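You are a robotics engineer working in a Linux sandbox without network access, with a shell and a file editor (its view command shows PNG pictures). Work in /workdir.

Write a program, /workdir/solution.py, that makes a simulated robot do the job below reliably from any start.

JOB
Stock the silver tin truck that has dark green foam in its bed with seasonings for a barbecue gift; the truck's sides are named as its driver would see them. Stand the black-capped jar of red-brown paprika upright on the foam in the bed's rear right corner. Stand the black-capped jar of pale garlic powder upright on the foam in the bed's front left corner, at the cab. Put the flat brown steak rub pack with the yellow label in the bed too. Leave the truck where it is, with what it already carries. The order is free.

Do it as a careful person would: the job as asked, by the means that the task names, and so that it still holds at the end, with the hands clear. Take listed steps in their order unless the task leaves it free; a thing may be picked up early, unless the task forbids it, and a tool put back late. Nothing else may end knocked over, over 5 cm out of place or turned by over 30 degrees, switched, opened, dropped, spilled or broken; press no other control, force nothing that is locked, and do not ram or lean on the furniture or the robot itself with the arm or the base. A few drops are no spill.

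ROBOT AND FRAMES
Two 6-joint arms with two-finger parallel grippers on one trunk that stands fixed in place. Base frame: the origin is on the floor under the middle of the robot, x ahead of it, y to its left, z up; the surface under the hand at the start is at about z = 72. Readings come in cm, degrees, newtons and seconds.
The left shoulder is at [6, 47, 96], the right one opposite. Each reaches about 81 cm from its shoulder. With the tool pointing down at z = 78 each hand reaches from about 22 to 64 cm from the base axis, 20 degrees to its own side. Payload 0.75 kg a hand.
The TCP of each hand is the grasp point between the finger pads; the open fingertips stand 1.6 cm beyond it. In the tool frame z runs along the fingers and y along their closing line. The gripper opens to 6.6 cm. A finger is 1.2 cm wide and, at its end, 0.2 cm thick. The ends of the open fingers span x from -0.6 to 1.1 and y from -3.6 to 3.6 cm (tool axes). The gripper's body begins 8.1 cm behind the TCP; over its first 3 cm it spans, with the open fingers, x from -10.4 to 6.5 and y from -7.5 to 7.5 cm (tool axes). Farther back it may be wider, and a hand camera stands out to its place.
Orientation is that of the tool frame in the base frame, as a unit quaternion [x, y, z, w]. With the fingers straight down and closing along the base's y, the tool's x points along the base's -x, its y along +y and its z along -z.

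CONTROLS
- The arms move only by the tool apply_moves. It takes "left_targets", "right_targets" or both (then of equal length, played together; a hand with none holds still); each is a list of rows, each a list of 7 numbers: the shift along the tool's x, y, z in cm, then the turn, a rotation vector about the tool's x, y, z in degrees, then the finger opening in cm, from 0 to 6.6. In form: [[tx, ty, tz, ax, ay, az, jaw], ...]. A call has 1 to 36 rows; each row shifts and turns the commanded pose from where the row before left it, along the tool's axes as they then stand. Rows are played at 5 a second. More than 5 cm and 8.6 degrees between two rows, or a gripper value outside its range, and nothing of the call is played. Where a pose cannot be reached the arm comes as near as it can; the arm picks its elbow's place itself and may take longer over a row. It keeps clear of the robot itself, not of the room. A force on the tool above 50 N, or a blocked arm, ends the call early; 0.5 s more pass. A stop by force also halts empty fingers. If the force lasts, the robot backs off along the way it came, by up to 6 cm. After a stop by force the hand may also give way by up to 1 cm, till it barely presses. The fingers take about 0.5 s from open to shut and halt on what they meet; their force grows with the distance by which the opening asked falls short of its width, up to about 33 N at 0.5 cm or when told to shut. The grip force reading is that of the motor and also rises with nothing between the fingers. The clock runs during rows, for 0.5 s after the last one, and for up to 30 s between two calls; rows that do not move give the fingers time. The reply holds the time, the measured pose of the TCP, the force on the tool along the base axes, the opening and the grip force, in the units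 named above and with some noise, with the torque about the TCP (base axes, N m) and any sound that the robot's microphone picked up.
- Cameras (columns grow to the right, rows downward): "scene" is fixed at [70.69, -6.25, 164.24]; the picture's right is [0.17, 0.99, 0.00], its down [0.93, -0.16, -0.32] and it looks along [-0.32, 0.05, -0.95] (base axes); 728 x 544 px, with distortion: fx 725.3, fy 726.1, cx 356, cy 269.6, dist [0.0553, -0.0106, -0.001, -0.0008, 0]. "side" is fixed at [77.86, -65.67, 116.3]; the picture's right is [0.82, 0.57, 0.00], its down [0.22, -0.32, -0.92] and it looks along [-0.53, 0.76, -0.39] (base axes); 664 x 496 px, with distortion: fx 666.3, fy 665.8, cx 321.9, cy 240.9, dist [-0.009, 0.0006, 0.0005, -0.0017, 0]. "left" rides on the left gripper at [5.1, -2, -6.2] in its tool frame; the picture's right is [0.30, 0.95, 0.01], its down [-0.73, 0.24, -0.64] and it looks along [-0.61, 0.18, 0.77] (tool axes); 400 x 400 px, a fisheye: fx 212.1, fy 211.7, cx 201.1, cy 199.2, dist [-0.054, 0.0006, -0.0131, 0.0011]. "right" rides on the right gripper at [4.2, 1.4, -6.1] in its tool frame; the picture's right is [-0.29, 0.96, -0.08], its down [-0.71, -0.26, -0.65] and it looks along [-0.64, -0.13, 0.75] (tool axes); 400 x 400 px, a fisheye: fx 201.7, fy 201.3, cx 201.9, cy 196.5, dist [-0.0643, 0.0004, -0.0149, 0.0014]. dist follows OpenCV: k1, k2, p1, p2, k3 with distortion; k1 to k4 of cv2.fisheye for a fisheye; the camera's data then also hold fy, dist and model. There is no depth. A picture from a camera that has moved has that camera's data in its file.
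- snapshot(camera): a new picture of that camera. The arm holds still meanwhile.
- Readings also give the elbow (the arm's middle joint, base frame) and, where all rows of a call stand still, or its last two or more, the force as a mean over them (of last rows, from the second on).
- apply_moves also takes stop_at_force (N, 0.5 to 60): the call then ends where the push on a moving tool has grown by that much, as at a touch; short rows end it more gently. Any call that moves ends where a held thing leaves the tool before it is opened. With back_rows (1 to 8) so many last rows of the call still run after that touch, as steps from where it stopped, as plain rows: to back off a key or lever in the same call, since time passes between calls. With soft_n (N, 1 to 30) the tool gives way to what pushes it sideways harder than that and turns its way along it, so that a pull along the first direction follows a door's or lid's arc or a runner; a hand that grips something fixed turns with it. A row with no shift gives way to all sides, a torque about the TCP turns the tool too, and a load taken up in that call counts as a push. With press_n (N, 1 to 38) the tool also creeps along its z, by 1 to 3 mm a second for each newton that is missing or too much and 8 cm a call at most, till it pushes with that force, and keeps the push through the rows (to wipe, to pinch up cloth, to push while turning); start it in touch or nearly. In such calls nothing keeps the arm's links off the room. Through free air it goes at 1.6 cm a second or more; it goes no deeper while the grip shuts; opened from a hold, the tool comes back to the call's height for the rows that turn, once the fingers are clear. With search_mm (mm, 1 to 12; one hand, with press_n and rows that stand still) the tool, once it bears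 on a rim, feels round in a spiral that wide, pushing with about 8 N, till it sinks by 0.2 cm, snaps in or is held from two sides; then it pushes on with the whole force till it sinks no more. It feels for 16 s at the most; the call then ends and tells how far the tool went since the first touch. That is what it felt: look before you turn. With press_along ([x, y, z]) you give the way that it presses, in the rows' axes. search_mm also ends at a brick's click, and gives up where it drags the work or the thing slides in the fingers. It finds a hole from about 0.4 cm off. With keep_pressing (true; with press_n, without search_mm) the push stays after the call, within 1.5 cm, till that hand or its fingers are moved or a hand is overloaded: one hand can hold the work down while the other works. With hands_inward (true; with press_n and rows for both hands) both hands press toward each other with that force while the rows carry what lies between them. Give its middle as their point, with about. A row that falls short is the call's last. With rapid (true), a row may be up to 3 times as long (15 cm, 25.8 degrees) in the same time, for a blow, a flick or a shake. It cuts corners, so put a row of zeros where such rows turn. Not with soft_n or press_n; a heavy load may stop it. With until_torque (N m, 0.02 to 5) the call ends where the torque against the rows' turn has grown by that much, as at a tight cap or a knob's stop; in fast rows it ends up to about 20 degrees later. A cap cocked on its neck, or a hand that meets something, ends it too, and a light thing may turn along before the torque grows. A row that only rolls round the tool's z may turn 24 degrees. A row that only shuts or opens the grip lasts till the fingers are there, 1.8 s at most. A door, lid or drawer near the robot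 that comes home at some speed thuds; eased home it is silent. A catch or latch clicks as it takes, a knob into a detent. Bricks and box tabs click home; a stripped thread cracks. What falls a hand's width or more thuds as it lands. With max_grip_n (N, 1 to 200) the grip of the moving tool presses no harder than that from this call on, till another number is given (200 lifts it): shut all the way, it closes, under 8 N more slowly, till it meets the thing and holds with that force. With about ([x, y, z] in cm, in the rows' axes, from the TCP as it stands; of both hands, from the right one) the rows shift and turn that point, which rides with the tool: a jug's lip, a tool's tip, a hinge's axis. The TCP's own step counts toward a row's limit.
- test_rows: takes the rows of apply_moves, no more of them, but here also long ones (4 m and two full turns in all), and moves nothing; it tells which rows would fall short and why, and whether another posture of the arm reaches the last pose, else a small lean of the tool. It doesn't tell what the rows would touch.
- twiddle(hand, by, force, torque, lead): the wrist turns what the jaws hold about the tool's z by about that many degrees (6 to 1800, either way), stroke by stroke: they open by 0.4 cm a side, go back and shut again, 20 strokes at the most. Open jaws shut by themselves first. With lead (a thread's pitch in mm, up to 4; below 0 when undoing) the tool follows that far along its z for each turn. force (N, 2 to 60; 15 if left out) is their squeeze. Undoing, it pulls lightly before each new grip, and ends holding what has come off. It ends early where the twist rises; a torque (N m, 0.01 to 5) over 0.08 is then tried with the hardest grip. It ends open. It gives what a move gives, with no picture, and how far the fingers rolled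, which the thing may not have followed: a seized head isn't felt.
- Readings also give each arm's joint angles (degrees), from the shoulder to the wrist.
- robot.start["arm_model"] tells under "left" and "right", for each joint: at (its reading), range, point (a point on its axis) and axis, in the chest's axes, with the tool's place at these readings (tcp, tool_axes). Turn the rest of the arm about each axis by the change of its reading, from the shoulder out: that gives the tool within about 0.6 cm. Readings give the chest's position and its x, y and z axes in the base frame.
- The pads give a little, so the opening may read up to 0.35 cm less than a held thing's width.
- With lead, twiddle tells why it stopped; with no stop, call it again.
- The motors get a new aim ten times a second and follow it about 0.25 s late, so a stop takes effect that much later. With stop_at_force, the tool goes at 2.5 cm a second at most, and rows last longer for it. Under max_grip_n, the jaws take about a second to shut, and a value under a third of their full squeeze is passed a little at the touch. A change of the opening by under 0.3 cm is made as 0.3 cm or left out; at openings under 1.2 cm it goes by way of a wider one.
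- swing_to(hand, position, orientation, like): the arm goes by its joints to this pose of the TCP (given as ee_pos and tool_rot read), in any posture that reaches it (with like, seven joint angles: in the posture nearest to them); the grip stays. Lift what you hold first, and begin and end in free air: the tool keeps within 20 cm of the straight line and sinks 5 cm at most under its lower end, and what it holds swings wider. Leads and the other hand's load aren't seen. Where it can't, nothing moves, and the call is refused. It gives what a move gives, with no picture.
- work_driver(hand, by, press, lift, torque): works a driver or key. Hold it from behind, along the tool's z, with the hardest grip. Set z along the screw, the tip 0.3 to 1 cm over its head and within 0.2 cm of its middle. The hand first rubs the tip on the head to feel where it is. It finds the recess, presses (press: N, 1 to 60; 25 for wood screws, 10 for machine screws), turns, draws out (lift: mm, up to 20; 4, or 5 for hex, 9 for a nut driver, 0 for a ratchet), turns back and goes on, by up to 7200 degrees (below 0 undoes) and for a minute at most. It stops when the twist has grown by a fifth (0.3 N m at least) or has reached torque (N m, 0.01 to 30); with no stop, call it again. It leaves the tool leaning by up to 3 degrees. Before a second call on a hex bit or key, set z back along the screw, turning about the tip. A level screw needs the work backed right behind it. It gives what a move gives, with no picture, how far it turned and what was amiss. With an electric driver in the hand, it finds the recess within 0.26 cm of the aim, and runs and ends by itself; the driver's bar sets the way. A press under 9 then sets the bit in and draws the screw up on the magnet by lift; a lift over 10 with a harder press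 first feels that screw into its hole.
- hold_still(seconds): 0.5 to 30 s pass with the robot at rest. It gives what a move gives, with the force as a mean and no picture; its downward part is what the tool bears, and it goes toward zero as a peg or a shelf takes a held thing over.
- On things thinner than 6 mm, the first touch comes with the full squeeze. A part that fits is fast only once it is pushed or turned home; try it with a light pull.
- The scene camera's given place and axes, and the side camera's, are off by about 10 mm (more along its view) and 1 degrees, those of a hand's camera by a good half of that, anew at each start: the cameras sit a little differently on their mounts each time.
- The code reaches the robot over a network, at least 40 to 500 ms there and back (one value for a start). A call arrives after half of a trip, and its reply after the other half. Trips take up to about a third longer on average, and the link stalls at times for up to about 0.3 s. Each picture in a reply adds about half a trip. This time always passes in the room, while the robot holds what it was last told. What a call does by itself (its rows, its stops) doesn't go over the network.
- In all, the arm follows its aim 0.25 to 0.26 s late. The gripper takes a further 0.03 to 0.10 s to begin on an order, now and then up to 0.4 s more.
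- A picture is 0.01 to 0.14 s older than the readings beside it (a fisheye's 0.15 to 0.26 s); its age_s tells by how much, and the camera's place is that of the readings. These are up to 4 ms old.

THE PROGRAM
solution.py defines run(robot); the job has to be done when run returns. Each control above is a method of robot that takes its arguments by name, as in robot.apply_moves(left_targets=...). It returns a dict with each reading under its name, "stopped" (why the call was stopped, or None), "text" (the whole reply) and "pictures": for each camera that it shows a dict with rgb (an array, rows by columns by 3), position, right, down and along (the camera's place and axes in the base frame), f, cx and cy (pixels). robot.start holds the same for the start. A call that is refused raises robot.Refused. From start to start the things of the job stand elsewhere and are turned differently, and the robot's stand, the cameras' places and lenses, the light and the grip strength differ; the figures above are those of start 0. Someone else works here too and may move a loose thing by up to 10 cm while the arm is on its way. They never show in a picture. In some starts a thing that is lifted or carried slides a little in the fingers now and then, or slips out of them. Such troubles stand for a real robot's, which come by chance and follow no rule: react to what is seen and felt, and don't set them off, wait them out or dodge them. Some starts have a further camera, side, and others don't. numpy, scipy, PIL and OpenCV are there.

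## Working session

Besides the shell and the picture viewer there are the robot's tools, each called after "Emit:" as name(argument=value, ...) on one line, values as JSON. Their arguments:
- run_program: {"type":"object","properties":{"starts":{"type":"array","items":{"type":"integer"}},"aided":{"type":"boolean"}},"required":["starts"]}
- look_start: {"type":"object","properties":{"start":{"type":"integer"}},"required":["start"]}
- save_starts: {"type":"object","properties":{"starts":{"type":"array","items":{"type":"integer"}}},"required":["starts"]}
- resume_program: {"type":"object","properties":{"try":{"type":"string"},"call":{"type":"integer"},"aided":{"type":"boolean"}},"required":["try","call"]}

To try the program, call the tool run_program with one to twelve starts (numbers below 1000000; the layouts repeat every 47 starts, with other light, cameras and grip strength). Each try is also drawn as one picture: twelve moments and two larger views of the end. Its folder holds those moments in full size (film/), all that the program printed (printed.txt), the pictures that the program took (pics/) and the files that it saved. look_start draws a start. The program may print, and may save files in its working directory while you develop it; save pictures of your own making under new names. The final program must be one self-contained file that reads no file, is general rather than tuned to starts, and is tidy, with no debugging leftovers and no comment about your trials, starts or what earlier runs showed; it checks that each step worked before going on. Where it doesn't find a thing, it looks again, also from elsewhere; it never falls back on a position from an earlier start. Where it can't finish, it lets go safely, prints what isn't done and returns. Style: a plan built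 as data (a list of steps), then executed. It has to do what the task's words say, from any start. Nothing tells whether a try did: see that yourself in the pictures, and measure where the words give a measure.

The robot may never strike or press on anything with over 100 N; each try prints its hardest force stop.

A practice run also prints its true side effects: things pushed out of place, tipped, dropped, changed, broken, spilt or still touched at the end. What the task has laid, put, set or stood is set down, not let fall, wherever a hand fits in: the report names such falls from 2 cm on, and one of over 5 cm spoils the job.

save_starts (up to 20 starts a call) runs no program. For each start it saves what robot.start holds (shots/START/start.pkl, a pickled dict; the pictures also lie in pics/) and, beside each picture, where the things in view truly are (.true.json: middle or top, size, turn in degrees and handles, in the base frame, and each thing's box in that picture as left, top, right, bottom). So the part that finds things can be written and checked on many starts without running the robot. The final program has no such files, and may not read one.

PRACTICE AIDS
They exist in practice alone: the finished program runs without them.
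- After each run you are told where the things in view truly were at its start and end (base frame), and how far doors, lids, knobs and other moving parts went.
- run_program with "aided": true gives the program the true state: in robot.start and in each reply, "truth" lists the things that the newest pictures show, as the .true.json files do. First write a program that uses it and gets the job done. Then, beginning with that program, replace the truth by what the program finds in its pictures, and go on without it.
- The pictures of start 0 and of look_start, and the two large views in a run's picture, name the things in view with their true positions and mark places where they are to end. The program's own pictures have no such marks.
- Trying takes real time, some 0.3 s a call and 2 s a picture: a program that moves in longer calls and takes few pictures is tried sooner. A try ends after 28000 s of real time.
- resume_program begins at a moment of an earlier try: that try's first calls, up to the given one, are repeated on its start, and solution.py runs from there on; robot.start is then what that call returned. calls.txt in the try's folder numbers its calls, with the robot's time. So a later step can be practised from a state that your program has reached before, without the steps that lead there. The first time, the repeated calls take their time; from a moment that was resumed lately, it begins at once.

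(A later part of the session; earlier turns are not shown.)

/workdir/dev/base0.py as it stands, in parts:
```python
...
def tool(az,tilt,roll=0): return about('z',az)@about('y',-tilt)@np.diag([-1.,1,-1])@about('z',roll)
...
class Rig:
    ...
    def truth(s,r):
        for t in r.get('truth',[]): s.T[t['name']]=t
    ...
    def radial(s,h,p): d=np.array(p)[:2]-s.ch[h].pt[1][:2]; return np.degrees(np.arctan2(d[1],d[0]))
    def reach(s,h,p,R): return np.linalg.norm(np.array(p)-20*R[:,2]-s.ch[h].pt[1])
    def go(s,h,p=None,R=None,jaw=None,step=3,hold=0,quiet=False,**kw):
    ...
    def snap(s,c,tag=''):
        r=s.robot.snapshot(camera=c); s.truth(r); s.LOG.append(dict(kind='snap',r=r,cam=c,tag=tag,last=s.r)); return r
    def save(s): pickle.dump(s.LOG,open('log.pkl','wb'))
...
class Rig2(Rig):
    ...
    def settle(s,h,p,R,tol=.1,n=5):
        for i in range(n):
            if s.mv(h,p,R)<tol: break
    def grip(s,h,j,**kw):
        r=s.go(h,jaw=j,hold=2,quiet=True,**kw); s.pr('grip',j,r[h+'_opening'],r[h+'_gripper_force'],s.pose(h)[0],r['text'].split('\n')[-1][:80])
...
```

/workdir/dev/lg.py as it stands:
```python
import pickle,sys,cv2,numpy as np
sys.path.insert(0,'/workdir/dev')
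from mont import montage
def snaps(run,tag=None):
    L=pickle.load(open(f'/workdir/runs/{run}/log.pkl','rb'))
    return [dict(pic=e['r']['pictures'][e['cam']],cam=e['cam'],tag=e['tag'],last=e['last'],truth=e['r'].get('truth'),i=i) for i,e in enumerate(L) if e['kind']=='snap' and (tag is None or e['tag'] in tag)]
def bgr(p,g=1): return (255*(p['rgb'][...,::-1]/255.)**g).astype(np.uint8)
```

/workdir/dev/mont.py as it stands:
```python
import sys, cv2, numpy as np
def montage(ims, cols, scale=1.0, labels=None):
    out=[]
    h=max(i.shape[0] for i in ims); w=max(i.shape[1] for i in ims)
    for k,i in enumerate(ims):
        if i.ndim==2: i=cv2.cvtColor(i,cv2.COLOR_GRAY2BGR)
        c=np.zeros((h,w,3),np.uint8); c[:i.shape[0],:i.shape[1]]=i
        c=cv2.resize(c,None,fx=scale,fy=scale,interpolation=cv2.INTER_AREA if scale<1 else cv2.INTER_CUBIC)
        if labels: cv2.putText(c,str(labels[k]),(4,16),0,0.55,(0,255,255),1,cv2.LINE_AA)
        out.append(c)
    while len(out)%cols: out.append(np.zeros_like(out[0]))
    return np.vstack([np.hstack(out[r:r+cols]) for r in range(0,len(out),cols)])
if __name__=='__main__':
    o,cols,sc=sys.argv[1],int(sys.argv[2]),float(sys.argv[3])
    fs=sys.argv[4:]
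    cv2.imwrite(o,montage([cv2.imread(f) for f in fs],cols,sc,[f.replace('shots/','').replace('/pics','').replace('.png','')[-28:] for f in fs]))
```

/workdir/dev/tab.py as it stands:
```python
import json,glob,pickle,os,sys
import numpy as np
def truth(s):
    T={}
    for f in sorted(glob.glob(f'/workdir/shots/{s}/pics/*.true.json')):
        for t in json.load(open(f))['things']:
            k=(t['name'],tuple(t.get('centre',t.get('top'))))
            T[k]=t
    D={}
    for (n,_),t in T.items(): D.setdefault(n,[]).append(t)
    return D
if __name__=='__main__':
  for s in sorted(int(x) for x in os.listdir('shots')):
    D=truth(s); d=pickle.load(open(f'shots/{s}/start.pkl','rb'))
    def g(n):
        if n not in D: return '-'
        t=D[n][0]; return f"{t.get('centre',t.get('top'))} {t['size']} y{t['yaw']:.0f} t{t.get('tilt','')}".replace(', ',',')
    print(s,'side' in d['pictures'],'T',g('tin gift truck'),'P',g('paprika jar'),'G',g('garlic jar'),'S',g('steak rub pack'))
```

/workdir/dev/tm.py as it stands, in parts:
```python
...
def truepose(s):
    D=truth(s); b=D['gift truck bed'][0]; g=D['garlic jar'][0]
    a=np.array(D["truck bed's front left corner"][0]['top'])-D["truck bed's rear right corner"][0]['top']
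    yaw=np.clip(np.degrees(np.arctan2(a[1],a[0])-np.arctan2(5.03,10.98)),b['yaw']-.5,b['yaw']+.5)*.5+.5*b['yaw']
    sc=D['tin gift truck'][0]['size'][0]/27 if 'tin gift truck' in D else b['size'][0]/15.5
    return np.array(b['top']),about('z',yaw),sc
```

View /workdir/start0/pics/000_scene.png

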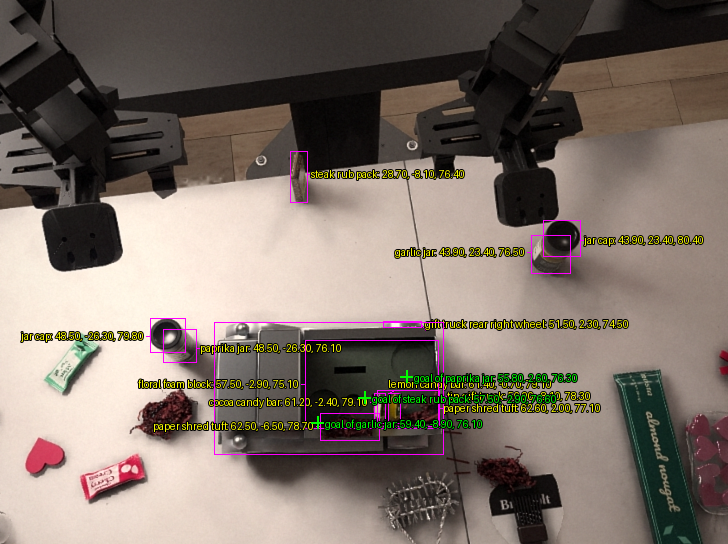

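View /workdir/start0/pics/000_side.png

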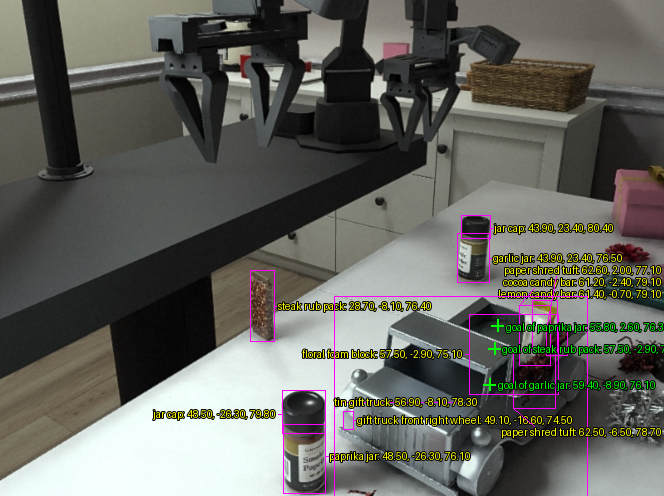

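```bash
cd /workdir && python3 -c "
import json
for t in json.load(open('shots/0/pics/'+[f for f in __import__('os').listdir('shots/0/pics') if 'scene.true' in f][0]))['things']: print(t)
"; ls shots/0/pics runs/005_start8 runs/005_start8/*/ | head -80; cat runs/005_start8/out.txt | cut -c1-200 | tail -50
```

```text
{'name': 'paprika jar', 'centre': [48.5, -26.3, 76.1], 'size': [3.7, 3.7, 8.2], 'yaw': 77.0, 'tilt': 0, 'foot_top_z': [72.0, 80.3], 'box': [163, 329, 196, 362]}
{'name': "truck bed's rear right corner", 'top': [55.8, 2.6, 76.3], 'size': [5.5, 5.5], 'yaw': -97.0}
{'name': 'garlic jar', 'centre': [43.9, 23.4, 76.5], 'size': [4.0, 4.0, 8.9], 'yaw': -44.0, 'tilt': 0, 'foot_top_z': [72.0, 80.9], 'box': [531, 235, 570, 273]}
{'name': "truck bed's front left corner", 'top': [59.4, -8.9, 76.1], 'size': [4.6, 4.6], 'yaw': -97.0}
{'name': 'steak rub pack', 'centre': [28.7, -8.1, 76.4], 'size': [3.6, 1.2, 8.7], 'yaw': 164.0, 'tilt': 0, 'foot_top_z': [72.0, 80.7], 'box': [290, 151, 307, 202]}
{'name': 'gift truck bed', 'top': [57.5, -2.9, 76.6], 'size': [15.6, 10.1], 'yaw': -97.0}
{'name': 'jar cap', 'centre': [43.9, 23.4, 80.4], 'size': [4.2, 4.2, 1.9], 'yaw': -44.0, 'tilt': 0, 'foot_top_z': [79.4, 81.4], 'box': [543, 220, 580, 256]}
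{'name': 'jar cap', 'centre': [48.5, -26.3, 79.8], 'size': [3.9, 3.9, 1.8], 'yaw': 77.0, 'tilt': 0, 'foot_top_z': [78.9, 80.7], 'box': [150, 318, 185, 352]}
{'name': 'gift truck rear right wheel', 'centre': [51.5, 2.3, 74.5], 'moves': 'turns', 'axis': [0.99, -0.13, 0.0], 'pivot': [52.5, 2.2, 74.5], 'now': 0.0, 'shut_open': [0.0, 360.0], 'box': [383, 321, 421, 327]}
{'name': 'lemon candy bar', 'centre': [61.4, -0.7, 79.1], 'size': [8.1, 2.7, 1.2], 'yaw': 1.0, 'tilt': 90, 'foot_top_z': [75.0, 83.1], 'box': [388, 393, 400, 423]}
{'name': 'gift truck front right wheel', 'centre': [49.1, -16.6, 74.5], 'moves': 'turns', 'axis': [0.99, -0.13, 0.0], 'pivot': [50.1, -16.7, 74.5], 'now': 0.0, 'shut_open': [0.0, 360.0]}
{'name': 'cocoa candy bar', 'centre': [61.2, -2.4, 79.1], 'size': [8.1, 2.7, 1.2], 'yaw': 3.0, 'tilt': 90, 'foot_top_z': [75.0, 83.1], 'box': [374, 393, 385, 423]}
{'name': 'floral foam block', 'centre': [57.5, -2.9, 75.1], 'size': [15.9, 10.4, 2.9], 'yaw': -97.0, 'tilt': 0, 'foot_top_z': [73.6, 76.6], 'box': [305, 340, 438, 428]}
{'name': 'paper shred tuft', 'centre': [62.6, 2.0, 77.1], 'corners': [[63.2, 0.1, 77.5], [62.1, 4.6, 77.1], [61.7, 4.1, 76.9], [62.8, -0.4, 77.1]], 'top_z': 77.8, 'box': [377, 390, 439, 426]}
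{'name': 'tin gift truck', 'centre': [56.9, -8.1, 78.3], 'size': [27.1, 15.7, 10.3], 'yaw': -97.0, 'tilt': 0, 'foot_top_z': [73.2, 83.5], 'box': [214, 322, 443, 454]}
{'name': 'paper shred tuft', 'centre': [62.5, -6.5, 78.7], 'corners': [[62.2, -9.2, 78.8], [63.2, -4.3, 78.8], [62.2, -4.2, 78.5], [62.2, -9.2, 78.8]], 'top_z': 79.5, 'box': [320, 413, 379, 440]}
runs/005_start8:
calls.txt
film
film.png
out.txt
pics
printed.txt
solution.py

runs/005_start8/film/:
00_0s.png
01_11s.png
02_28s.png
03_40s.png
04_56s.png
05_68s.png
06_87s.png
07_98s.png
08_117s.png
09_131s.png
10_154s.png
11_170s.png

runs/005_start8/pics/:
000_left.json
000_left.png
000_right.json
000_right.png
000_scene.json
000_scene.png
000_side.json
000_side.png
007_left.json
007_left.png
013_left.json
013_left.png
020_left.json
020_left.png
022_side.json
022_side.png
024_left.json
024_left.png
025_side.json
025_side.png
028_left.json
028_left.png
035_left.json
035_left.png
042_left.json
042_left.png
049_left.json
049_left.png
057_left.json
057_left.png
059_left.json
059_left.png
061_left.json
061_left.png
064_left.json
064_left.png
065_side.json
065_side.png
067_left.json
067_left.png
070_left.json
070_left.png
074_left.json
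074_left.png
081_left.json
081_left.png
088_left.json
088_left.png
094_left.json
094_left.png
097_left.json
097_left.png
099_left.json
099_left.png
101_left.json
101_left.png
l [27.08  0.99 99.75] e [-0.05 -0.13  0.21] want [ 13.58 -11.13   6.77  -9.29   7.81  17.17] got [ 13.83 -11.32   6.92 -10.07   7.32  17.5 ] F [6.5, -16.0, -1.6] 
l [27.08  0.99 99.75] e [-0.05  0.11  0.15] want [-0.25  0.19 -0.15  0.77  0.49 -0.33] got [-0.19 -0.03 -0.18  0.78  0.9  -0.84] F [-5.9, 15.7, -5.2] 
l [27.08  0.99 99.75] e [ 0.   -0.09  0.26] want [-0.05  0.23  0.03 -0.   -0.41  0.51] got [-0.07  0.03 -0.07  0.13 -0.62  1.21] F [-6.0, 15.2, -1.5] 
l [27.08  0.99 99.75] e [ 0.16 -0.01  0.12] want [ 0.02  0.19  0.1  -0.13  0.21 -0.71] got [-0.18  0.16 -0.01 -0.07  0.09 -1.54] F [0.0, -2.6, 4.7] 
l [27.08  0.99 99.75] e [ 0.01  0.02 -0.02] want [ 0.2   0.03  0.11 -0.06  0.12  0.83] got [ 0.19  0.13 -0.06 -0.01  0.43  1.31] F [0.4, 0.7, 4.7] 
  TRUE over garlic jar [60.4, 1.3, 77.7] tilt 179 [73.1, 82.3] bed [46.6, 6.6, 77.3]
l [ 16.09   0.71 104.58] e [0.05 0.2  0.13] want [15.95 -5.49 -2.07 -6.15 12.97 14.19] got [16.16 -6.   -1.4  -7.13 12.73 14.83] F [0.7, -4.2, -6.3] 
l [ 16.09   0.71 104.58] e [-0.05  0.12  0.28] want [-0.21  0.51 -0.67  0.98  0.24 -0.63] got [-0.14  0.05 -0.52  0.94  0.27 -0.47] F [-0.8, 13.7, -4.1] 
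l [ 16.09   0.71 104.58] e [-0.03 -0.06 -0.08] want [-0.07  0.46 -0.15  0.04 -0.03 -0.16] got [ 0.05  0.7  -0.32 -0.13  0.16  0.18] F [-1.9, 12.7, -2.4] 
l [ 16.09   0.71 104.58] e [ 0.02 -0.05 -0.14] want [-0.12 -0.24  0.17  0.17 -0.19 -0.35] got [-0.24  0.06 -0.1   0.58  0.03 -0.97] F [-0.8, -12.4, 0.1] 
l [ 16.09   0.71 104.58] e [-0.19 -0.17  0.11] want [ 0.13 -0.3   0.28 -0.41 -0.22  0.63] got [ 0.42 -0.21  0.06 -0.58 -0.31  0.97] F [2.0, -16.9, 3.3] 
  TRUE over garlic jar [60.4, 1.3, 77.7] tilt 179 [73.1, 82.3] bed [46.6, 6.6, 77.3]
l [ 15.9    0.54 104.44] e [-0.06 -0.04 -0.14] want [ 0.01  0.25  0.05 -0.01  0.06  0.07] got [ 0.1   0.33  0.24 -0.14 -0.2   0.37] F [-0.8, 7.1, -0.2] 
  TRUE down garlic jar [60.4, 1.3, 77.7] tilt 179 [73.1, 82.3] bed [46.6, 6.6, 77.3]
l [ 15.9    0.54 104.19] e [-0.03 -0.08 -0.04] want [-0.09 -0.    0.2  -0.01 -0.15 -0.05] got [-0.03  0.17  0.05 -0.05 -0.12 -0.05] F [-1.2, -0.2, 5.2] 
  TRUE down garlic jar [60.4, 1.3, 77.7] tilt 179 [73.1, 82.3] bed [46.6, 6.6, 77.3]
l [ 15.9    0.54 103.94] e [ 0.07 -0.04  0.09] want [-0.06 -0.1   0.53 -0.1  -0.44  0.25] got [-0.08  0.01  0.24 -0.2  -0.18  0.1 ] F [0.3, -16.6, 5.4] 
  TRUE down garlic jar [60.4, 1.3, 77.7] tilt 179 [73.1, 82.3] bed [46.6, 6.6, 77.3]
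l [ 15.9    0.54 103.69] e [ 0.06 -0.04 -0.05] want [ 0.02 -0.03  0.68 -0.04 -0.67  0.41] got [-0.11 -0.05  0.84  0.01 -1.07  0.27] F [0.3, -17.6, 4.5] 
  TRUE down garlic jar [60.4, 1.3, 77.7] tilt 179 [73.1, 82.3] bed [46.6, 6.6, 77.3]
l [ 15.9    0.54 103.44] e [-0.04 -0.01 -0.08] want [ 0.13  0.1   0.21 -0.19 -0.01  0.39] got [ 0.17  0.1   0.38 -0.24 -0.22  0.47] F [1.4, -2.1, 5.6] 
  TRUE down garlic jar [60.4, 1.3, 77.7] tilt 179 [73.1, 82.3] bed [46.6, 6.6, 77.3]
l [ 15.9    0.54 103.19] e [-0.05 -0.02 -0.09] want [-0.04  0.09  0.2  -0.1  -0.2   0.18] got [ 0.04  0.26  0.08 -0.08 -0.01  0.3 ] F [0.4, -4.0, 7.4] 
  TRUE down garlic jar [60.4, 1.3, 77.7] tilt 179 [73.1, 82.3] bed [46.6, 6.6, 77.3]
l [ 15.9    0.54 102.94] e [ 0.01  0.05 -0.1 ] want [-0.08 -0.08  0.49 -0.17 -0.6   0.14] got [ 0.02 -0.06  0.68 -0.53 -0.61  0.59] F [-0.4, -15.5, 2.4] 
  TRUE down garlic jar [60.4, 1.3, 77.7] tilt 179 [73.1, 82.3] bed [46.6, 6.6, 77.3]
l [ 15.9    0.54 102.69] e [-0.02  0.11 -0.22] want [-0.09  0.07  0.17  0.21 -0.4  -0.19] got [-0.13 -0.    0.63  0.26 -0.68 -0.54] F [-1.1, -2.4, 6.7] 
  TRUE down garlic jar [60.4, 1.3, 77.7] tilt 179 [73.1, 82.3] bed [46.6, 6.6, 77.3]
l [ 15.9    0.54 102.44] e [ 0.03  0.02 -0.05] want [ 0.03  0.17 -0.11 -0.21 -0.12  0.62] got [-0.05  0.19 -0.07 -0.08 -0.15  0.42] F [-0.8, 8.2, 0.4] 
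  TRUE down garlic jar [60.4, 1.3, 77.7] tilt 179 [73.1, 82.3] bed [46.6, 6.6, 77.3]
grip 5.4 5.38 0.1 [ 15.93   0.53 102.37] chest axes: [[1.0, 0.0, 0.0], [0.0, 1.0, 0.0], [0.0, 0.0, 1.0]]
  TRUE free garlic jar [60.4, 1.3, 77.7] tilt 179 [73.1, 82.3] bed [46.6, 6.6, 77.3]
grip 0 0.0 15.2 [ 15.96   0.52 102.38] chest axes: [[1.0, 0.0, 0.0], [0.0, 1.0, 0.0], [0.0, 0.0, 1.0]]
  TRUE held garlic jar [60.4, 1.3, 77.7] tilt 179 [73.1, 82.3] bed [46.6, 6.6, 77.3]
l [ 15.96   0.52 104.38] e [ 0.03  0.26 -0.59] want [ 0.   -0.69 -3.    1.19  3.29 -1.85] got [-0.18 -0.46 -2.54  1.7   3.57 -2.78] F [0.6, 0.7, -10.2] 
l [ 15.96   0.52 104.38] e [ 0.13 -0.22  0.17] want [ 0.19 -0.23 -0.46 -0.5  -0.28  0.93] got [ 0.14 -0.17 -0.58 -1.01 -0.81  1.95] F [0.9, -6.2, -4.4] 
l [ 15.96   0.52 104.38] e [-0.09  0.07  0.07] want [ 0.04 -0.06  0.13  0.51  0.53 -1.02] got [ 0.19 -0.13  0.05  0.49  0.9  -1.44] F [0.6, -14.0, -0.1] 
  TRUE over garlic jar [60.4, 1.3, 77.7] tilt 179 [73.1, 82.3] bed [46.6, 6.6, 77.3]
l [  5.27   0.59 111.1 ] e [-0.1   0.1  -0.03] want [ 15.67   1.23 -14.29  -2.85  18.74   8.84] got [ 16.     1.19 -14.11  -3.3   18.95   9.46] F [4.6, 17.1, -10.0] 
l [  5.27   0.59 111.1 ] e [-0.07 -0.07  0.07] want [-0.33  0.04 -0.18  0.45 -0.21 -0.61] got [-0.21  0.09 -0.32  0.3  -0.27 -0.45] F [2.8, 17.9, -8.2] 
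l [  5.27   0.59 111.1 ] e [-0.   -0.19 -0.06] want [-0.12 -0.06  0.13  0.14  0.06 -0.16] got [-0.27  0.17 -0.07  0.38 -0.24 -0.86] F [2.1, 7.2, -2.2] 
l [  5.27   0.59 111.1 ] e [-0.06  0.06 -0.1 ] want [ 0.16 -0.23  0.2  -0.24  0.3   0.7 ] got [ 0.28 -0.03  0.05 -0.25  0.76  0.91] F [-3.3, -11.7, 3.4] 
l [  5.27   0.59 111.1 ] e [ 0.17 -0.14 -0.06] want [-0.12 -0.19  0.15  0.01 -0.46 -0.21] got [-0.39  0.03 -0.03  0.05 -0.59 -0.39] F [-4.9, -15.2, 5.3] 
  TRUE over garlic jar [60.4, 1.3, 77.7] tilt 179 [73.1, 82.3] bed [46.6, 6.6, 77.3]
l [ -5.16   0.45 115.89] e [-0.01 -0.09  0.18] want [ 13.96   9.99 -23.48  -3.14  18.55   4.76] got [ 14.05  10.06 -23.77  -3.47  18.46   5.11] F [10.8, 20.9, -13.9] 
l [ -5.16   0.45 115.89] e [-0.06 -0.13  0.09] want [-0.08 -0.06  0.28  0.34  0.1  -0.35] got [-0.1   0.55 -0.85  0.33  0.71 -1.03] F [-1.5, -2.4, 5.7] 
l [ -5.16   0.45 115.89] e [ 0.05 -0.02 -1.02] want [ 0.01 -0.61  1.13  0.   -0.61  0.68] got [-0.08  0.1   1.84  0.07 -0.2   0.66] F [-11.6, -19.4, 12.5] 
l [ -5.16   0.45 115.89] e [-0.16  0.   -0.53] want [ 0.1  -0.71 -0.7  -0.07 -0.41  0.02] got [ 0.24 -0.64  0.15  0.05 -0.77  0.38] F [0.4, 0.0, -7.8] 
l [ -5.16   0.45 115.89] e [0.06 0.11 0.22] want [-0.14 -0.07 -0.85 -0.11  0.37 -0.36] got [-0.17  0.01 -1.48 -0.09  1.05 -0.43] F [1.1, 2.4, -11.1] 
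  TRUE over garlic jar [60.4, 1.3, 77.7] tilt 179 [73.1, 82.3] bed [46.6, 6.6, 77.3]
```

```bash
cd /workdir && grep -B1 -E "TRUE|grip" runs/005_start8/out.txt | grep -v '^--' | sed -e 's/want.*F/F/' -e 's/chest.*//' | head -64; python3 -c "
import pickle
L=pickle.load(open('runs/004_start3/log.pkl','rb'))
print([ (e['kind'],'truth' in e['r']) for e in L[:6]])
import pprint; pprint.pprint(L[0]['r']['arm_model'],width=200)
"
```

```text
l [37.91 25.82 87.48] e [ 0.01  0.04 -0.05] F [0.0, 0.7, -10.1] 
  TRUE pre garlic jar [41.4, 23.5, 77.2] tilt 0 [72.6, 81.7] bed [46.5, 7.3, 77.3]
l [39.58 24.71 84.61] e [ 0.01  0.02 -0.04] F [-2.1, 0.7, -10.6] 
  TRUE pre garlic jar [41.4, 23.5, 77.2] tilt 0 [72.6, 81.7] bed [46.5, 7.3, 77.3]
l [41.26 23.6  81.75] e [ 0.02  0.01 -0.03] F [10.6, -8.1, -10.4] 
  TRUE at garlic jar [41.4, 23.5, 77.2] tilt 0 [72.6, 81.7] bed [46.5, 7.3, 77.3]
grip 0 4.22 20.2 [41.23 23.75 81.79] 
  TRUE held garlic jar [41.6, 23.9, 77.4] tilt 5 [72.6, 82.1] bed [46.5, 7.3, 77.3]
l [41.26 23.6  95.25] e [-0.03 -0.19 -0.09] F [-0.5, 0.0, -11.9] 
  TRUE held garlic jar [41.3, 23.0, 90.7] tilt 5 [86.0, 95.4] bed [46.5, 7.3, 77.3]
l [48.8   2.7  94.95] e [ 0.06 -0.04 -0.1 ] F [-0.7, 2.3, -11.2] 
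  TRUE over garlic jar [48.9, 2.2, 90.4] tilt 5 [85.7, 95.1] bed [46.5, 7.3, 77.3]
l [49.76  2.16 88.8 ] e [ 0.17  0.09 -0.11] F [17.0, -16.0, -4.8] 
  TRUE over garlic jar [50.0, 2.0, 84.1] tilt 5 [79.4, 88.8] bed [46.5, 7.1, 77.3]
l [49.73  1.75 87.14] e [-0.01  0.07 -0.14] F [6.2, -5.9, -6.6] 
  TRUE over garlic jar [49.8, 1.6, 82.4] tilt 4 [77.7, 87.1] bed [46.5, 7.1, 77.3]
l [49.72  1.72 87.15] e [-0.05  0.01 -0.11] F [10.1, -8.7, -7.1] 
  TRUE over garlic jar [49.7, 1.5, 82.4] tilt 4 [77.7, 87.1] bed [46.5, 7.1, 77.3]
l [49.67  1.73 86.79] e [-0.01 -0.13  0.15] F [3.0, -3.2, 6.3] 
  TRUE down garlic jar [49.8, 1.3, 82.3] tilt 5 [77.6, 87.0] bed [46.5, 7.0, 77.3]
l [49.67  1.73 86.54] e [0.01 0.19 0.02] F [-11.3, 10.9, 2.1] 
  TRUE down garlic jar [49.8, 1.7, 81.9] tilt 5 [77.2, 86.7] bed [46.5, 7.1, 77.3]
l [49.67  1.73 86.29] e [0.09 0.16 0.16] F [5.2, -4.0, 6.5] 
  TRUE down garlic jar [49.9, 1.6, 81.8] tilt 5 [77.1, 86.5] bed [46.5, 7.1, 77.3]
grip 5.4 5.42 0.4 [49.79  1.93 86.39] 
  TRUE free garlic jar [50.8, 1.4, 81.8] tilt 14 [76.7, 86.8] bed [46.5, 7.1, 77.3]
grip 0 4.0 20.3 [49.75  1.92 86.38] 
  TRUE held garlic jar [50.3, 1.1, 81.7] tilt 10 [76.8, 86.7] bed [46.6, 6.8, 77.3]
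l [49.75  1.92 88.38] e [-0.12 -0.07 -0.05] F [14.4, -14.4, -5.9] 
  TRUE over garlic jar [50.2, 0.9, 83.7] tilt 9 [78.7, 88.6] bed [46.6, 6.6, 77.3]
l [49.03  1.95 88.98] e [-0.14 -0.05  0.08] F [17.3, -18.7, -5.3] 
  TRUE over garlic jar [49.5, 0.9, 84.4] tilt 9 [79.5, 89.4] bed [46.6, 6.6, 77.3]
l [48.99  2.   87.21] e [ 0.04 -0.09 -0.06] F [0.4, 0.7, -5.4] 
  TRUE over garlic jar [49.7, 1.0, 82.5] tilt 9 [77.6, 87.5] bed [46.6, 6.6, 77.3]
l [48.93  1.91 87.2 ] e [-0.02 -0.07 -0.05] F [7.1, -7.6, -5.4] 
  TRUE over garlic jar [49.6, 0.9, 82.5] tilt 9 [77.6, 87.5] bed [46.6, 6.6, 77.3]
l [48.91  1.84 86.9 ] e [ 0.04 -0.11 -0.03] F [3.5, -4.6, 5.5] 
  TRUE down garlic jar [49.6, 0.8, 82.2] tilt 8 [77.3, 87.1] bed [46.6, 6.6, 77.3]
l [48.91  1.84 86.65] e [ 0.    0.12 -0.08] F [-14.7, 15.5, 1.9] 
  TRUE down garlic jar [49.5, 1.1, 81.9] tilt 9 [77.0, 86.9] bed [46.6, 6.6, 77.3]
l [48.91  1.84 86.4 ] e [ 0.01 -0.13  0.19] F [-6.6, 6.9, 4.5] 
  TRUE down garlic jar [49.6, 0.8, 81.9] tilt 9 [77.0, 86.9] bed [46.6, 6.6, 77.3]
l [48.91  1.84 86.15] e [ 0.11 -0.11  0.3 ] F [5.2, -4.6, 8.1] 
  TRUE down garlic jar [49.7, 0.8, 81.8] tilt 9 [76.9, 86.7] bed [46.6, 6.6, 77.3]
grip 5.4 5.4 0.1 [49.06  1.77 86.44] 
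  TRUE free garlic jar [61.5, 2.5, 77.7] tilt 180 [73.1, 82.3] bed [46.6, 6.6, 77.3]
grip 0 0.0 13.8 [49.09  1.78 86.43] 
  TRUE held garlic jar [60.4, 1.3, 77.7] tilt 179 [73.1, 82.3] bed [46.6, 6.6, 77.3]
l [49.09  1.78 88.43] e [-0.03 -0.2   0.1 ] F [18.8, -20.6, -3.1] 
  TRUE over garlic jar [60.4, 1.3, 77.7] tilt 179 [73.1, 82.3] bed [46.6, 6.6, 77.3]
l [38.06  1.28 95.18] e [ 0.02  0.01 -0.28] F [11.6, -18.1, -0.1] 
  TRUE over garlic jar [60.4, 1.3, 77.7] tilt 179 [73.1, 82.3] bed [46.6, 6.6, 77.3]
l [27.08  0.99 99.75] e [ 0.01  0.02 -0.02] F [0.4, 0.7, 4.7] 
  TRUE over garlic jar [60.4, 1.3, 77.7] tilt 179 [73.1, 82.3] bed [46.6, 6.6, 77.3]
l [ 16.09   0.71 104.58] e [-0.19 -0.17  0.11] F [2.0, -16.9, 3.3] 
  TRUE over garlic jar [60.4, 1.3, 77.7] tilt 179 [73.1, 82.3] bed [46.6, 6.6, 77.3]
l [ 15.9    0.54 104.44] e [-0.06 -0.04 -0.14] F [-0.8, 7.1, -0.2] 
  TRUE down garlic jar [60.4, 1.3, 77.7] tilt 179 [73.1, 82.3] bed [46.6, 6.6, 77.3]
l [ 15.9    0.54 104.19] e [-0.03 -0.08 -0.04] F [-1.2, -0.2, 5.2] 
  TRUE down garlic jar [60.4, 1.3, 77.7] tilt 179 [73.1, 82.3] bed [46.6, 6.6, 77.3]
l [ 15.9    0.54 103.94] e [ 0.07 -0.04  0.09] F [0.3, -16.6, 5.4] 
  TRUE down garlic jar [60.4, 1.3, 77.7] tilt 179 [73.1, 82.3] bed [46.6, 6.6, 77.3]
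l [ 15.9    0.54 103.69] e [ 0.06 -0.04 -0.05] F [0.3, -17.6, 4.5] 
  TRUE down garlic jar [60.4, 1.3, 77.7] tilt 179 [73.1, 82.3] bed [46.6, 6.6, 77.3]
[('start', True), ('go', True), ('go', True), ('snap', True), ('snap', True), ('go', True)]
{'left': {'at': [53.27, 23.58, 0.0, 68.45, -0.02, 88.94, 53.15],
          'axis': [[0.0, 0.0, -1.0], [0.8014, 0.5981, 0.0], [0.0, 0.0, 0.0], [0.8014, 0.5981, 0.0], [-0.5977, 0.8009, 0.0354], [0.8014, 0.5981, 0.0004], [0.0098, -0.0138, 0.9999]],
          'point': [[6.0, 47.0, -4.8], [6.0, 47.0, 0.0], [6.0, 47.0, 0.0], [16.44, 33.01, 25.11], [28.4, 16.99, 24.4], [34.37, 8.98, 24.05], [34.27, 9.13, 13.58]],
          'range': [[-175.0, 175.0], [-104.0, 70.0], [0.0, 0.0], [2.0, 178.0], [-175.0, 175.0], [-105.0, 126.0], [-175.0, 175.0]],
          'slides': [False, False, False, False, False, False, False],
          'tcp': [34.19, 9.26, 4.08],
          'tool_axes': [[-1.0, 0.0012, 0.009], [0.0014, 0.9999, 0.0138], [-0.009, 0.0138, -0.9999]]},
 'right': {'at': [50.84, 10.88, 0.0, 78.1, -0.02, 91.81, 50.77],
           'axis': [[0.0, 0.0, 1.0], [-0.7754, 0.6315, 0.0], [0.0, 0.0, 0.0], [-0.7754, 0.6315, 0.0], [0.6314, 0.7753, 0.0178], [-0.7754, 0.6315, -0.0003], [-0.0085, -0.0109, -0.9999]],
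           'point': [[6.0, -47.0, -4.81], [6.0, -47.0, 0.0], [6.0, -47.0, 0.0], [13.27, -38.07, 28.34], [25.9, -22.57, 28.69], [32.21, -14.82, 28.87], [32.12, -14.93, 18.4]],
           'range': [[-175.0, 175.0], [-104.0, 70.0], [0.0, 0.0], [2.0, 178.0], [-175.0, 175.0], [-105.0, 126.0], [-175.0, 175.0]],
           'slides': [False, False, False, False, False, False, False],
           'tcp': [32.05, -15.03, 8.9],
           'tool_axes': [[-1.0, -0.0004, 0.0077], [-0.0005, 0.9999, -0.0109], [-0.0077, -0.0109, -0.9999]]}}
```

```bash
cd /workdir && cat > dev/v1.py <<'E'
import sys; sys.path.insert(0,'dev')
from lg import *
ims=[];lab=[]
for n in ['007','013','020','024','028','035','042','057']:
    i=cv2.imread(f'runs/005_start8/pics/{n}_left.png'); ims.append((255*(i/255.)**.7).astype(np.uint8)); lab.append(n)
cv2.imwrite('view/m1.png',montage(ims,4,1.0,lab))
E
python3 dev/v1.py
```

```text
(no output)
```

View /workdir/view/m1.png

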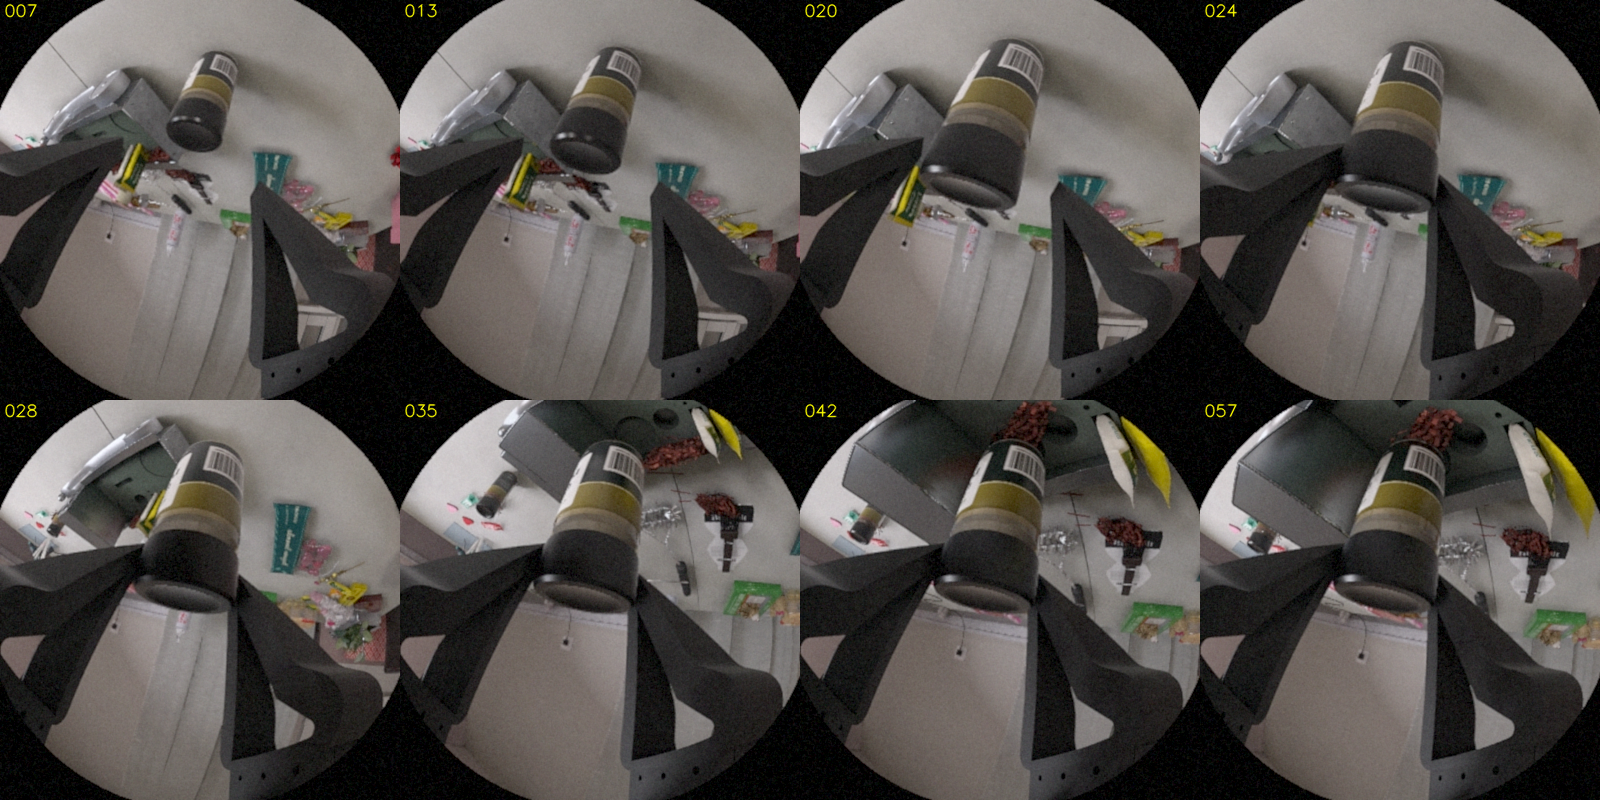

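```bash
cd /workdir && cat > dev/t1.py <<'E'
import sys; sys.path.insert(0,'dev')
from tm import *
np.set_printoptions(suppress=True,linewidth=200,precision=1)
for s in range(34):
    D=truth(s)
    try: o,R,sc=truepose(s)
    except Exception as e: print(s,'x',e); continue
    for t in D.get('paper shred tuft',[]):
        c=(np.array(t['centre'])-o)@R
        if abs(c[1])<7 and -1<c[0]<8: print(s,c,str((np.array(t['corners'])-o)@R).replace('\n',''),round(t['top_z']-o[2],1))
E
python3 dev/t1.py
cat > dev/v1.py <<'E'
import sys; sys.path.insert(0,'dev')
from lg import *
S=snaps('004_start5',['truck'])
ims=[bgr(s['pic'],.6)[::-1,::-1].copy() for s in S]
cv2.imwrite('view/m1.png',montage(ims[:24],6,.75,list(range(24))))
E
python3 dev/v1.py
```

```text
0 [3.  5.4 2.1] [[5.7 5.4 2.2] [0.7 5.8 2.2] [0.7 4.8 1.9] [5.7 5.4 2.2]] 2.9
1 [2.7 3.3 0.6] [[0.4 3.6 0.2] [0.4 2.7 0.8] [5.4 3.4 0.7] [5.4 3.4 0.7]] 1.4
2 [2.6 3.1 0.6] [[5.3 3.3 0.7] [0.4 3.5 0.3] [0.5 2.5 0.8] [5.3 3.3 0.7]] 1.3
3 [3.  5.4 2.1] [[5.7 5.4 2.2] [0.6 6.  2.2] [0.7 4.9 2. ] [5.7 5.4 2.2]] 3.0
4 [2.7 3.1 0.6] [[5.3 3.2 0.7] [0.5 3.4 0.4] [0.4 2.5 0.8] [5.3 3.2 0.7]] 1.4
5 [2.7 3.5 0.6] [[4.8 4.1 0.9] [0.5 3.8 0.8] [0.4 2.8 0.3] [5.4 3.7 0.8]] 1.4
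7 [3.  5.4 2.1] [[5.8 5.5 2.2] [0.7 5.9 2.2] [0.7 4.8 1.9] [5.8 5.5 2.2]] 2.9
10 [2.7 3.4 0.6] [[5.5 3.6 0.7] [0.4 3.8 0.2] [0.4 2.9 0.8] [5.5 3.6 0.7]] 1.4
11 [3.  5.4 2.1] [[5.8 5.4 2.2] [0.8 5.9 2.2] [0.7 4.8 1.9] [5.8 5.4 2.2]] 2.9
12 [3.  5.4 2.1] [[5.8 5.4 2.2] [0.7 6.  2.2] [0.7 4.9 2. ] [5.8 5.4 2.2]] 3.0
13 [3.  5.4 2.2] [[0.7 5.9 2.3] [0.8 4.9 2. ] [5.8 5.4 2.2] [5.8 5.4 2.2]] 3.0
15 [3.1 5.5 2.1] [[5.9 5.4 2.2] [0.8 6.  2.2] [0.7 5.  2. ] [5.9 5.4 2.2]] 3.0
17 [3.1 5.4 2.2] [[5.8 5.4 2.2] [0.8 6.  2.3] [0.8 4.9 2. ] [5.8 5.4 2.2]] 3.0
18 [3.  5.2 2.1] [[5.6 5.3 2.1] [0.7 5.8 2.2] [0.8 4.7 1.9] [5.6 5.3 2.1]] 2.9
19 [2.7 3.4 0.6] [[5.4 3.4 0.7] [0.4 3.6 0.2] [0.4 2.7 0.8] [5.4 3.4 0.7]] 1.4
20 [2.9 5.2 2.1] [[5.6 5.3 2.2] [0.7 5.7 2.2] [0.7 4.7 2. ] [5.6 5.3 2.2]] 2.9
21 [3.  5.4 2.2] [[5.8 5.6 2.3] [0.7 5.9 2.3] [0.8 4.9 2. ] [5.8 5.6 2.3]] 3.0
22 [2.6 3.2 0.7] [[5.3 3.2 0.7] [0.4 3.5 0.4] [0.4 2.6 0.8] [5.3 3.2 0.7]] 1.4
23 [3.  5.4 2.1] [[5.7 5.3 2.2] [0.7 5.9 2.2] [0.7 4.8 2. ] [5.7 5.3 2.2]] 2.9
24 [2.9 5.1 2.1] [[5.5 5.2 2.2] [0.6 5.7 2.2] [0.7 4.7 1.9] [5.5 5.2 2.2]] 2.9
25 [2.7 3.6 0.6] [[5.1 4.3 0.9] [0.4 4.  0.8] [0.4 3.  0.3] [5.5 3.8 0.8]] 1.4
26 [2.7 3.7 0.6] [[5.1 4.4 0.9] [0.4 4.  0.8] [0.4 3.  0.3] [5.5 3.8 0.7]] 1.4
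27 [3.  5.4 2.1] [[5.8 5.5 2.2] [0.6 6.  2.2] [0.7 4.9 2. ] [5.8 5.5 2.2]] 2.9
28 [3.1 5.5 2.1] [[5.8 5.5 2.2] [0.7 5.9 2.2] [0.8 4.8 2. ] [5.8 5.5 2.2]] 3.0
29 [3.1 5.4 2.1] [[5.9 5.5 2.2] [0.8 5.9 2.2] [0.8 4.8 2. ] [5.9 5.5 2.2]] 3.0
30 [3.1 5.5 2.1] [[0.7 5.9 2.2] [0.8 4.8 2. ] [5.8 5.5 2.2] [5.8 5.5 2.2]] 2.9
31 [2.7 3.4 0.6] [[4.9 4.2 0.9] [0.5 3.7 0.8] [0.5 2.7 0.3] [5.4 3.7 0.7]] 1.4
33 [3.1 5.4 2.2] [[5.9 5.5 2.2] [0.7 6.  2.3] [0.8 4.9 2. ] [5.9 5.5 2.2]] 3.0
```

View /workdir/view/m1.png

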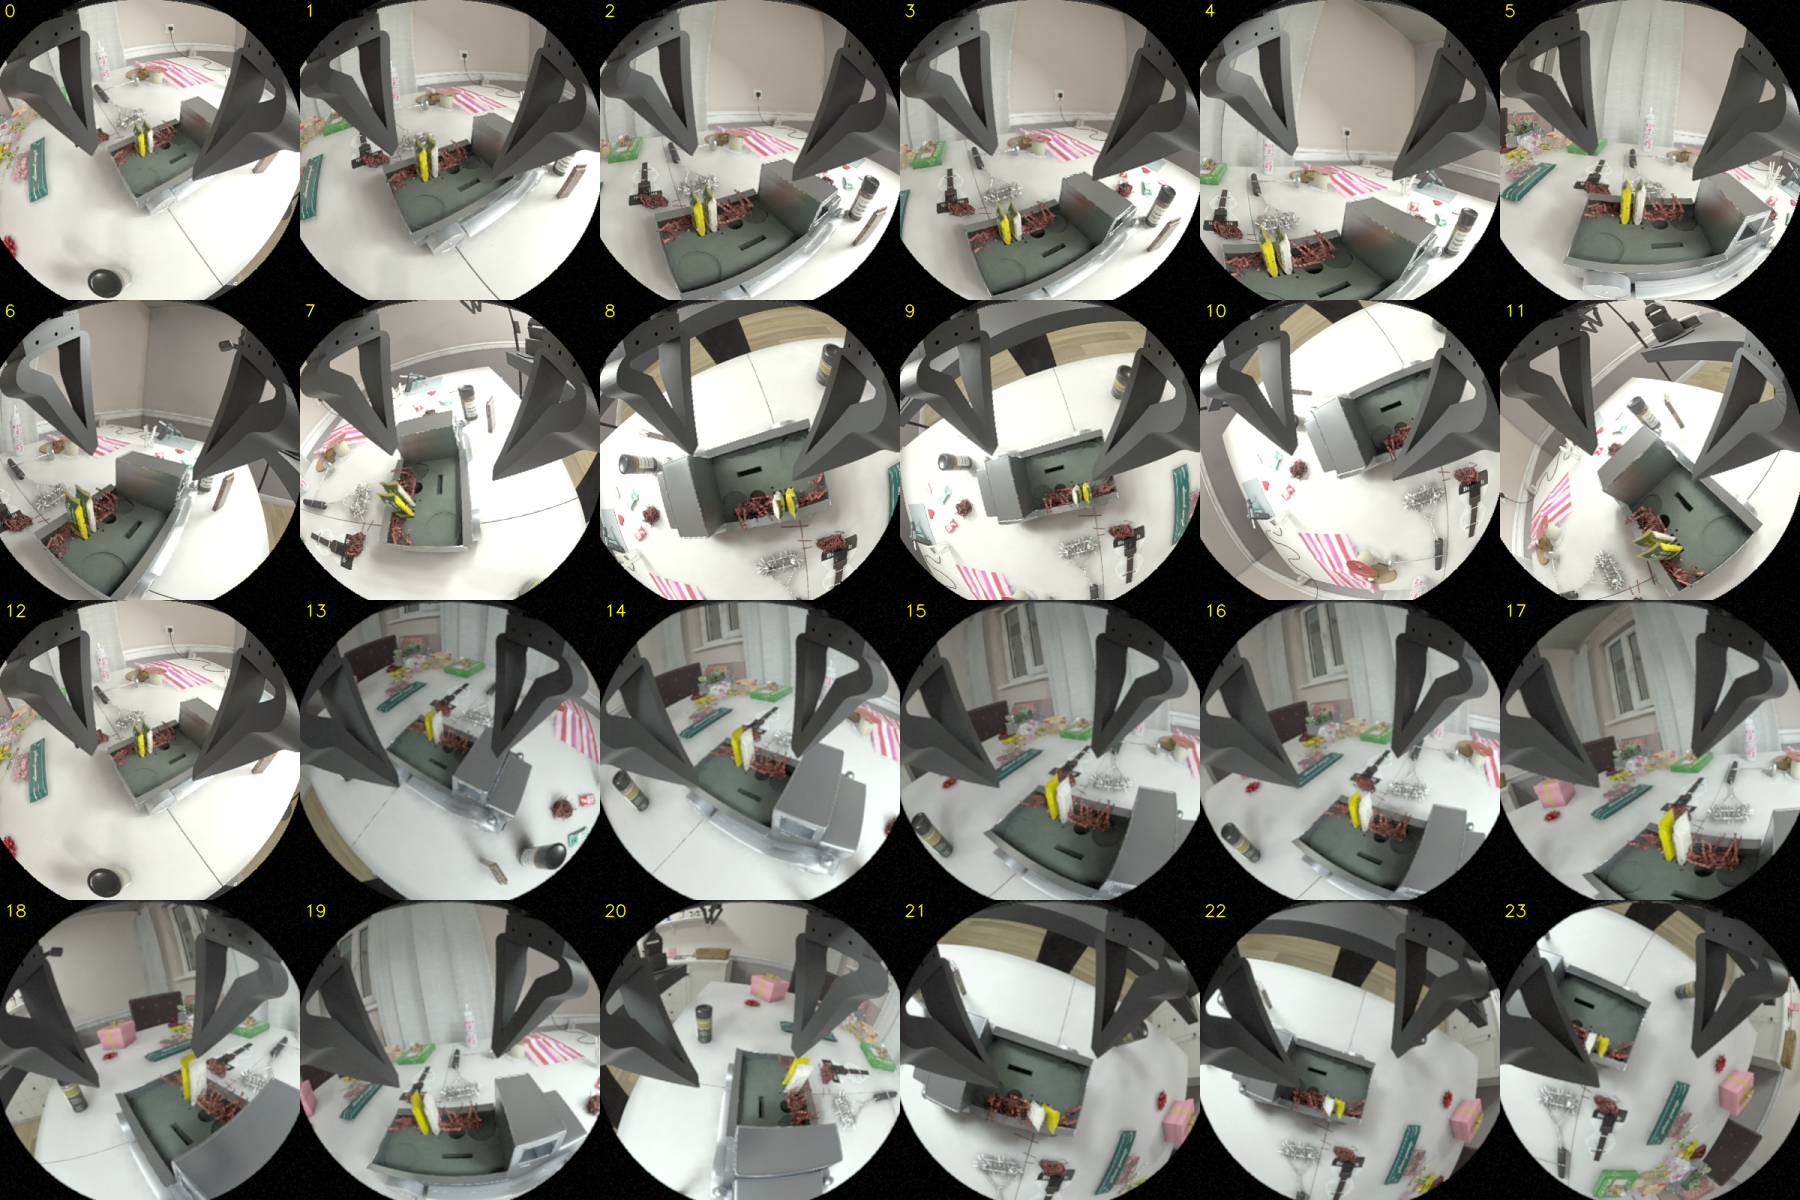

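```bash
cd /workdir && cat dev/base0.py > solution.py && cat >> solution.py <<'E'
def run(robot):
    g=Rig2(robot); rng=np.random.default_rng(1)
    try:
        for h,sg in(('left',1),('right',-1)): g.go(h,[32,42*sg,104],tool(-10*sg,0),quiet=True)
        g.snap('scene'); g.snap('side')
        for h,n,sg in(('left','garlic jar',1),('right','paprika jar',-1)):
            t=g.T[n]; p=np.array([*t['centre'][:2],t['foot_top_z'][1]-.6]); R=tool(g.radial(h,p),15)
            g.go(h,p+[0,0,12],R,quiet=True); g.snap(h,'pre'); g.settle(h,p-6*R[:,2],R,.2,2); g.snap(h,'pre'); g.settle(h,p,R,.2,2); g.snap(h,'pre')
            g.grip(h,0); g.snap(h,'held'); g.go(h,p+[0,0,17],R,quiet=True)
            S=g.ch[h].pt[1]
            for i in range(14):
                while 1:
                    az=-sg*rng.uniform(25,55); p=S+np.r_[rng.uniform(38,70)*np.array([np.cos(np.radians(az)),np.sin(np.radians(az))]),rng.uniform(0,7)]
                    R=tool(az+rng.uniform(-30,30),rng.uniform(5,45))
                    if g.reach(h,p,R)<58: break
                g.go(h,p,R,quiet=True); g.snap(h,'big')
                for k in range(10 if i%2 else 2):
                    d=rng.normal(size=3)*rng.choice([.2,.5,1.2])
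                    if g.reach(h,p+d,R)<59 and (p+d)[2]>95: p=p+d; g.go(h,p,R,step=rng.choice([.3,2]),hold=int(rng.choice([0,3])),quiet=True); g.LOG[-1]['small']=1
            p=np.array([*t['centre'][:2],t['foot_top_z'][1]-.6]); R=tool(g.radial(h,p),15)
            g.go(h,p+[0,0,14],R,quiet=True); g.go(h,p,R,quiet=True); g.grip(h,6.6); g.go(h,p+[0,0,14],R,quiet=True); g.go(h,[32,42*sg,104],tool(-10*sg,0),quiet=True)
    finally: g.save()
E
```

```text
(no output)
```

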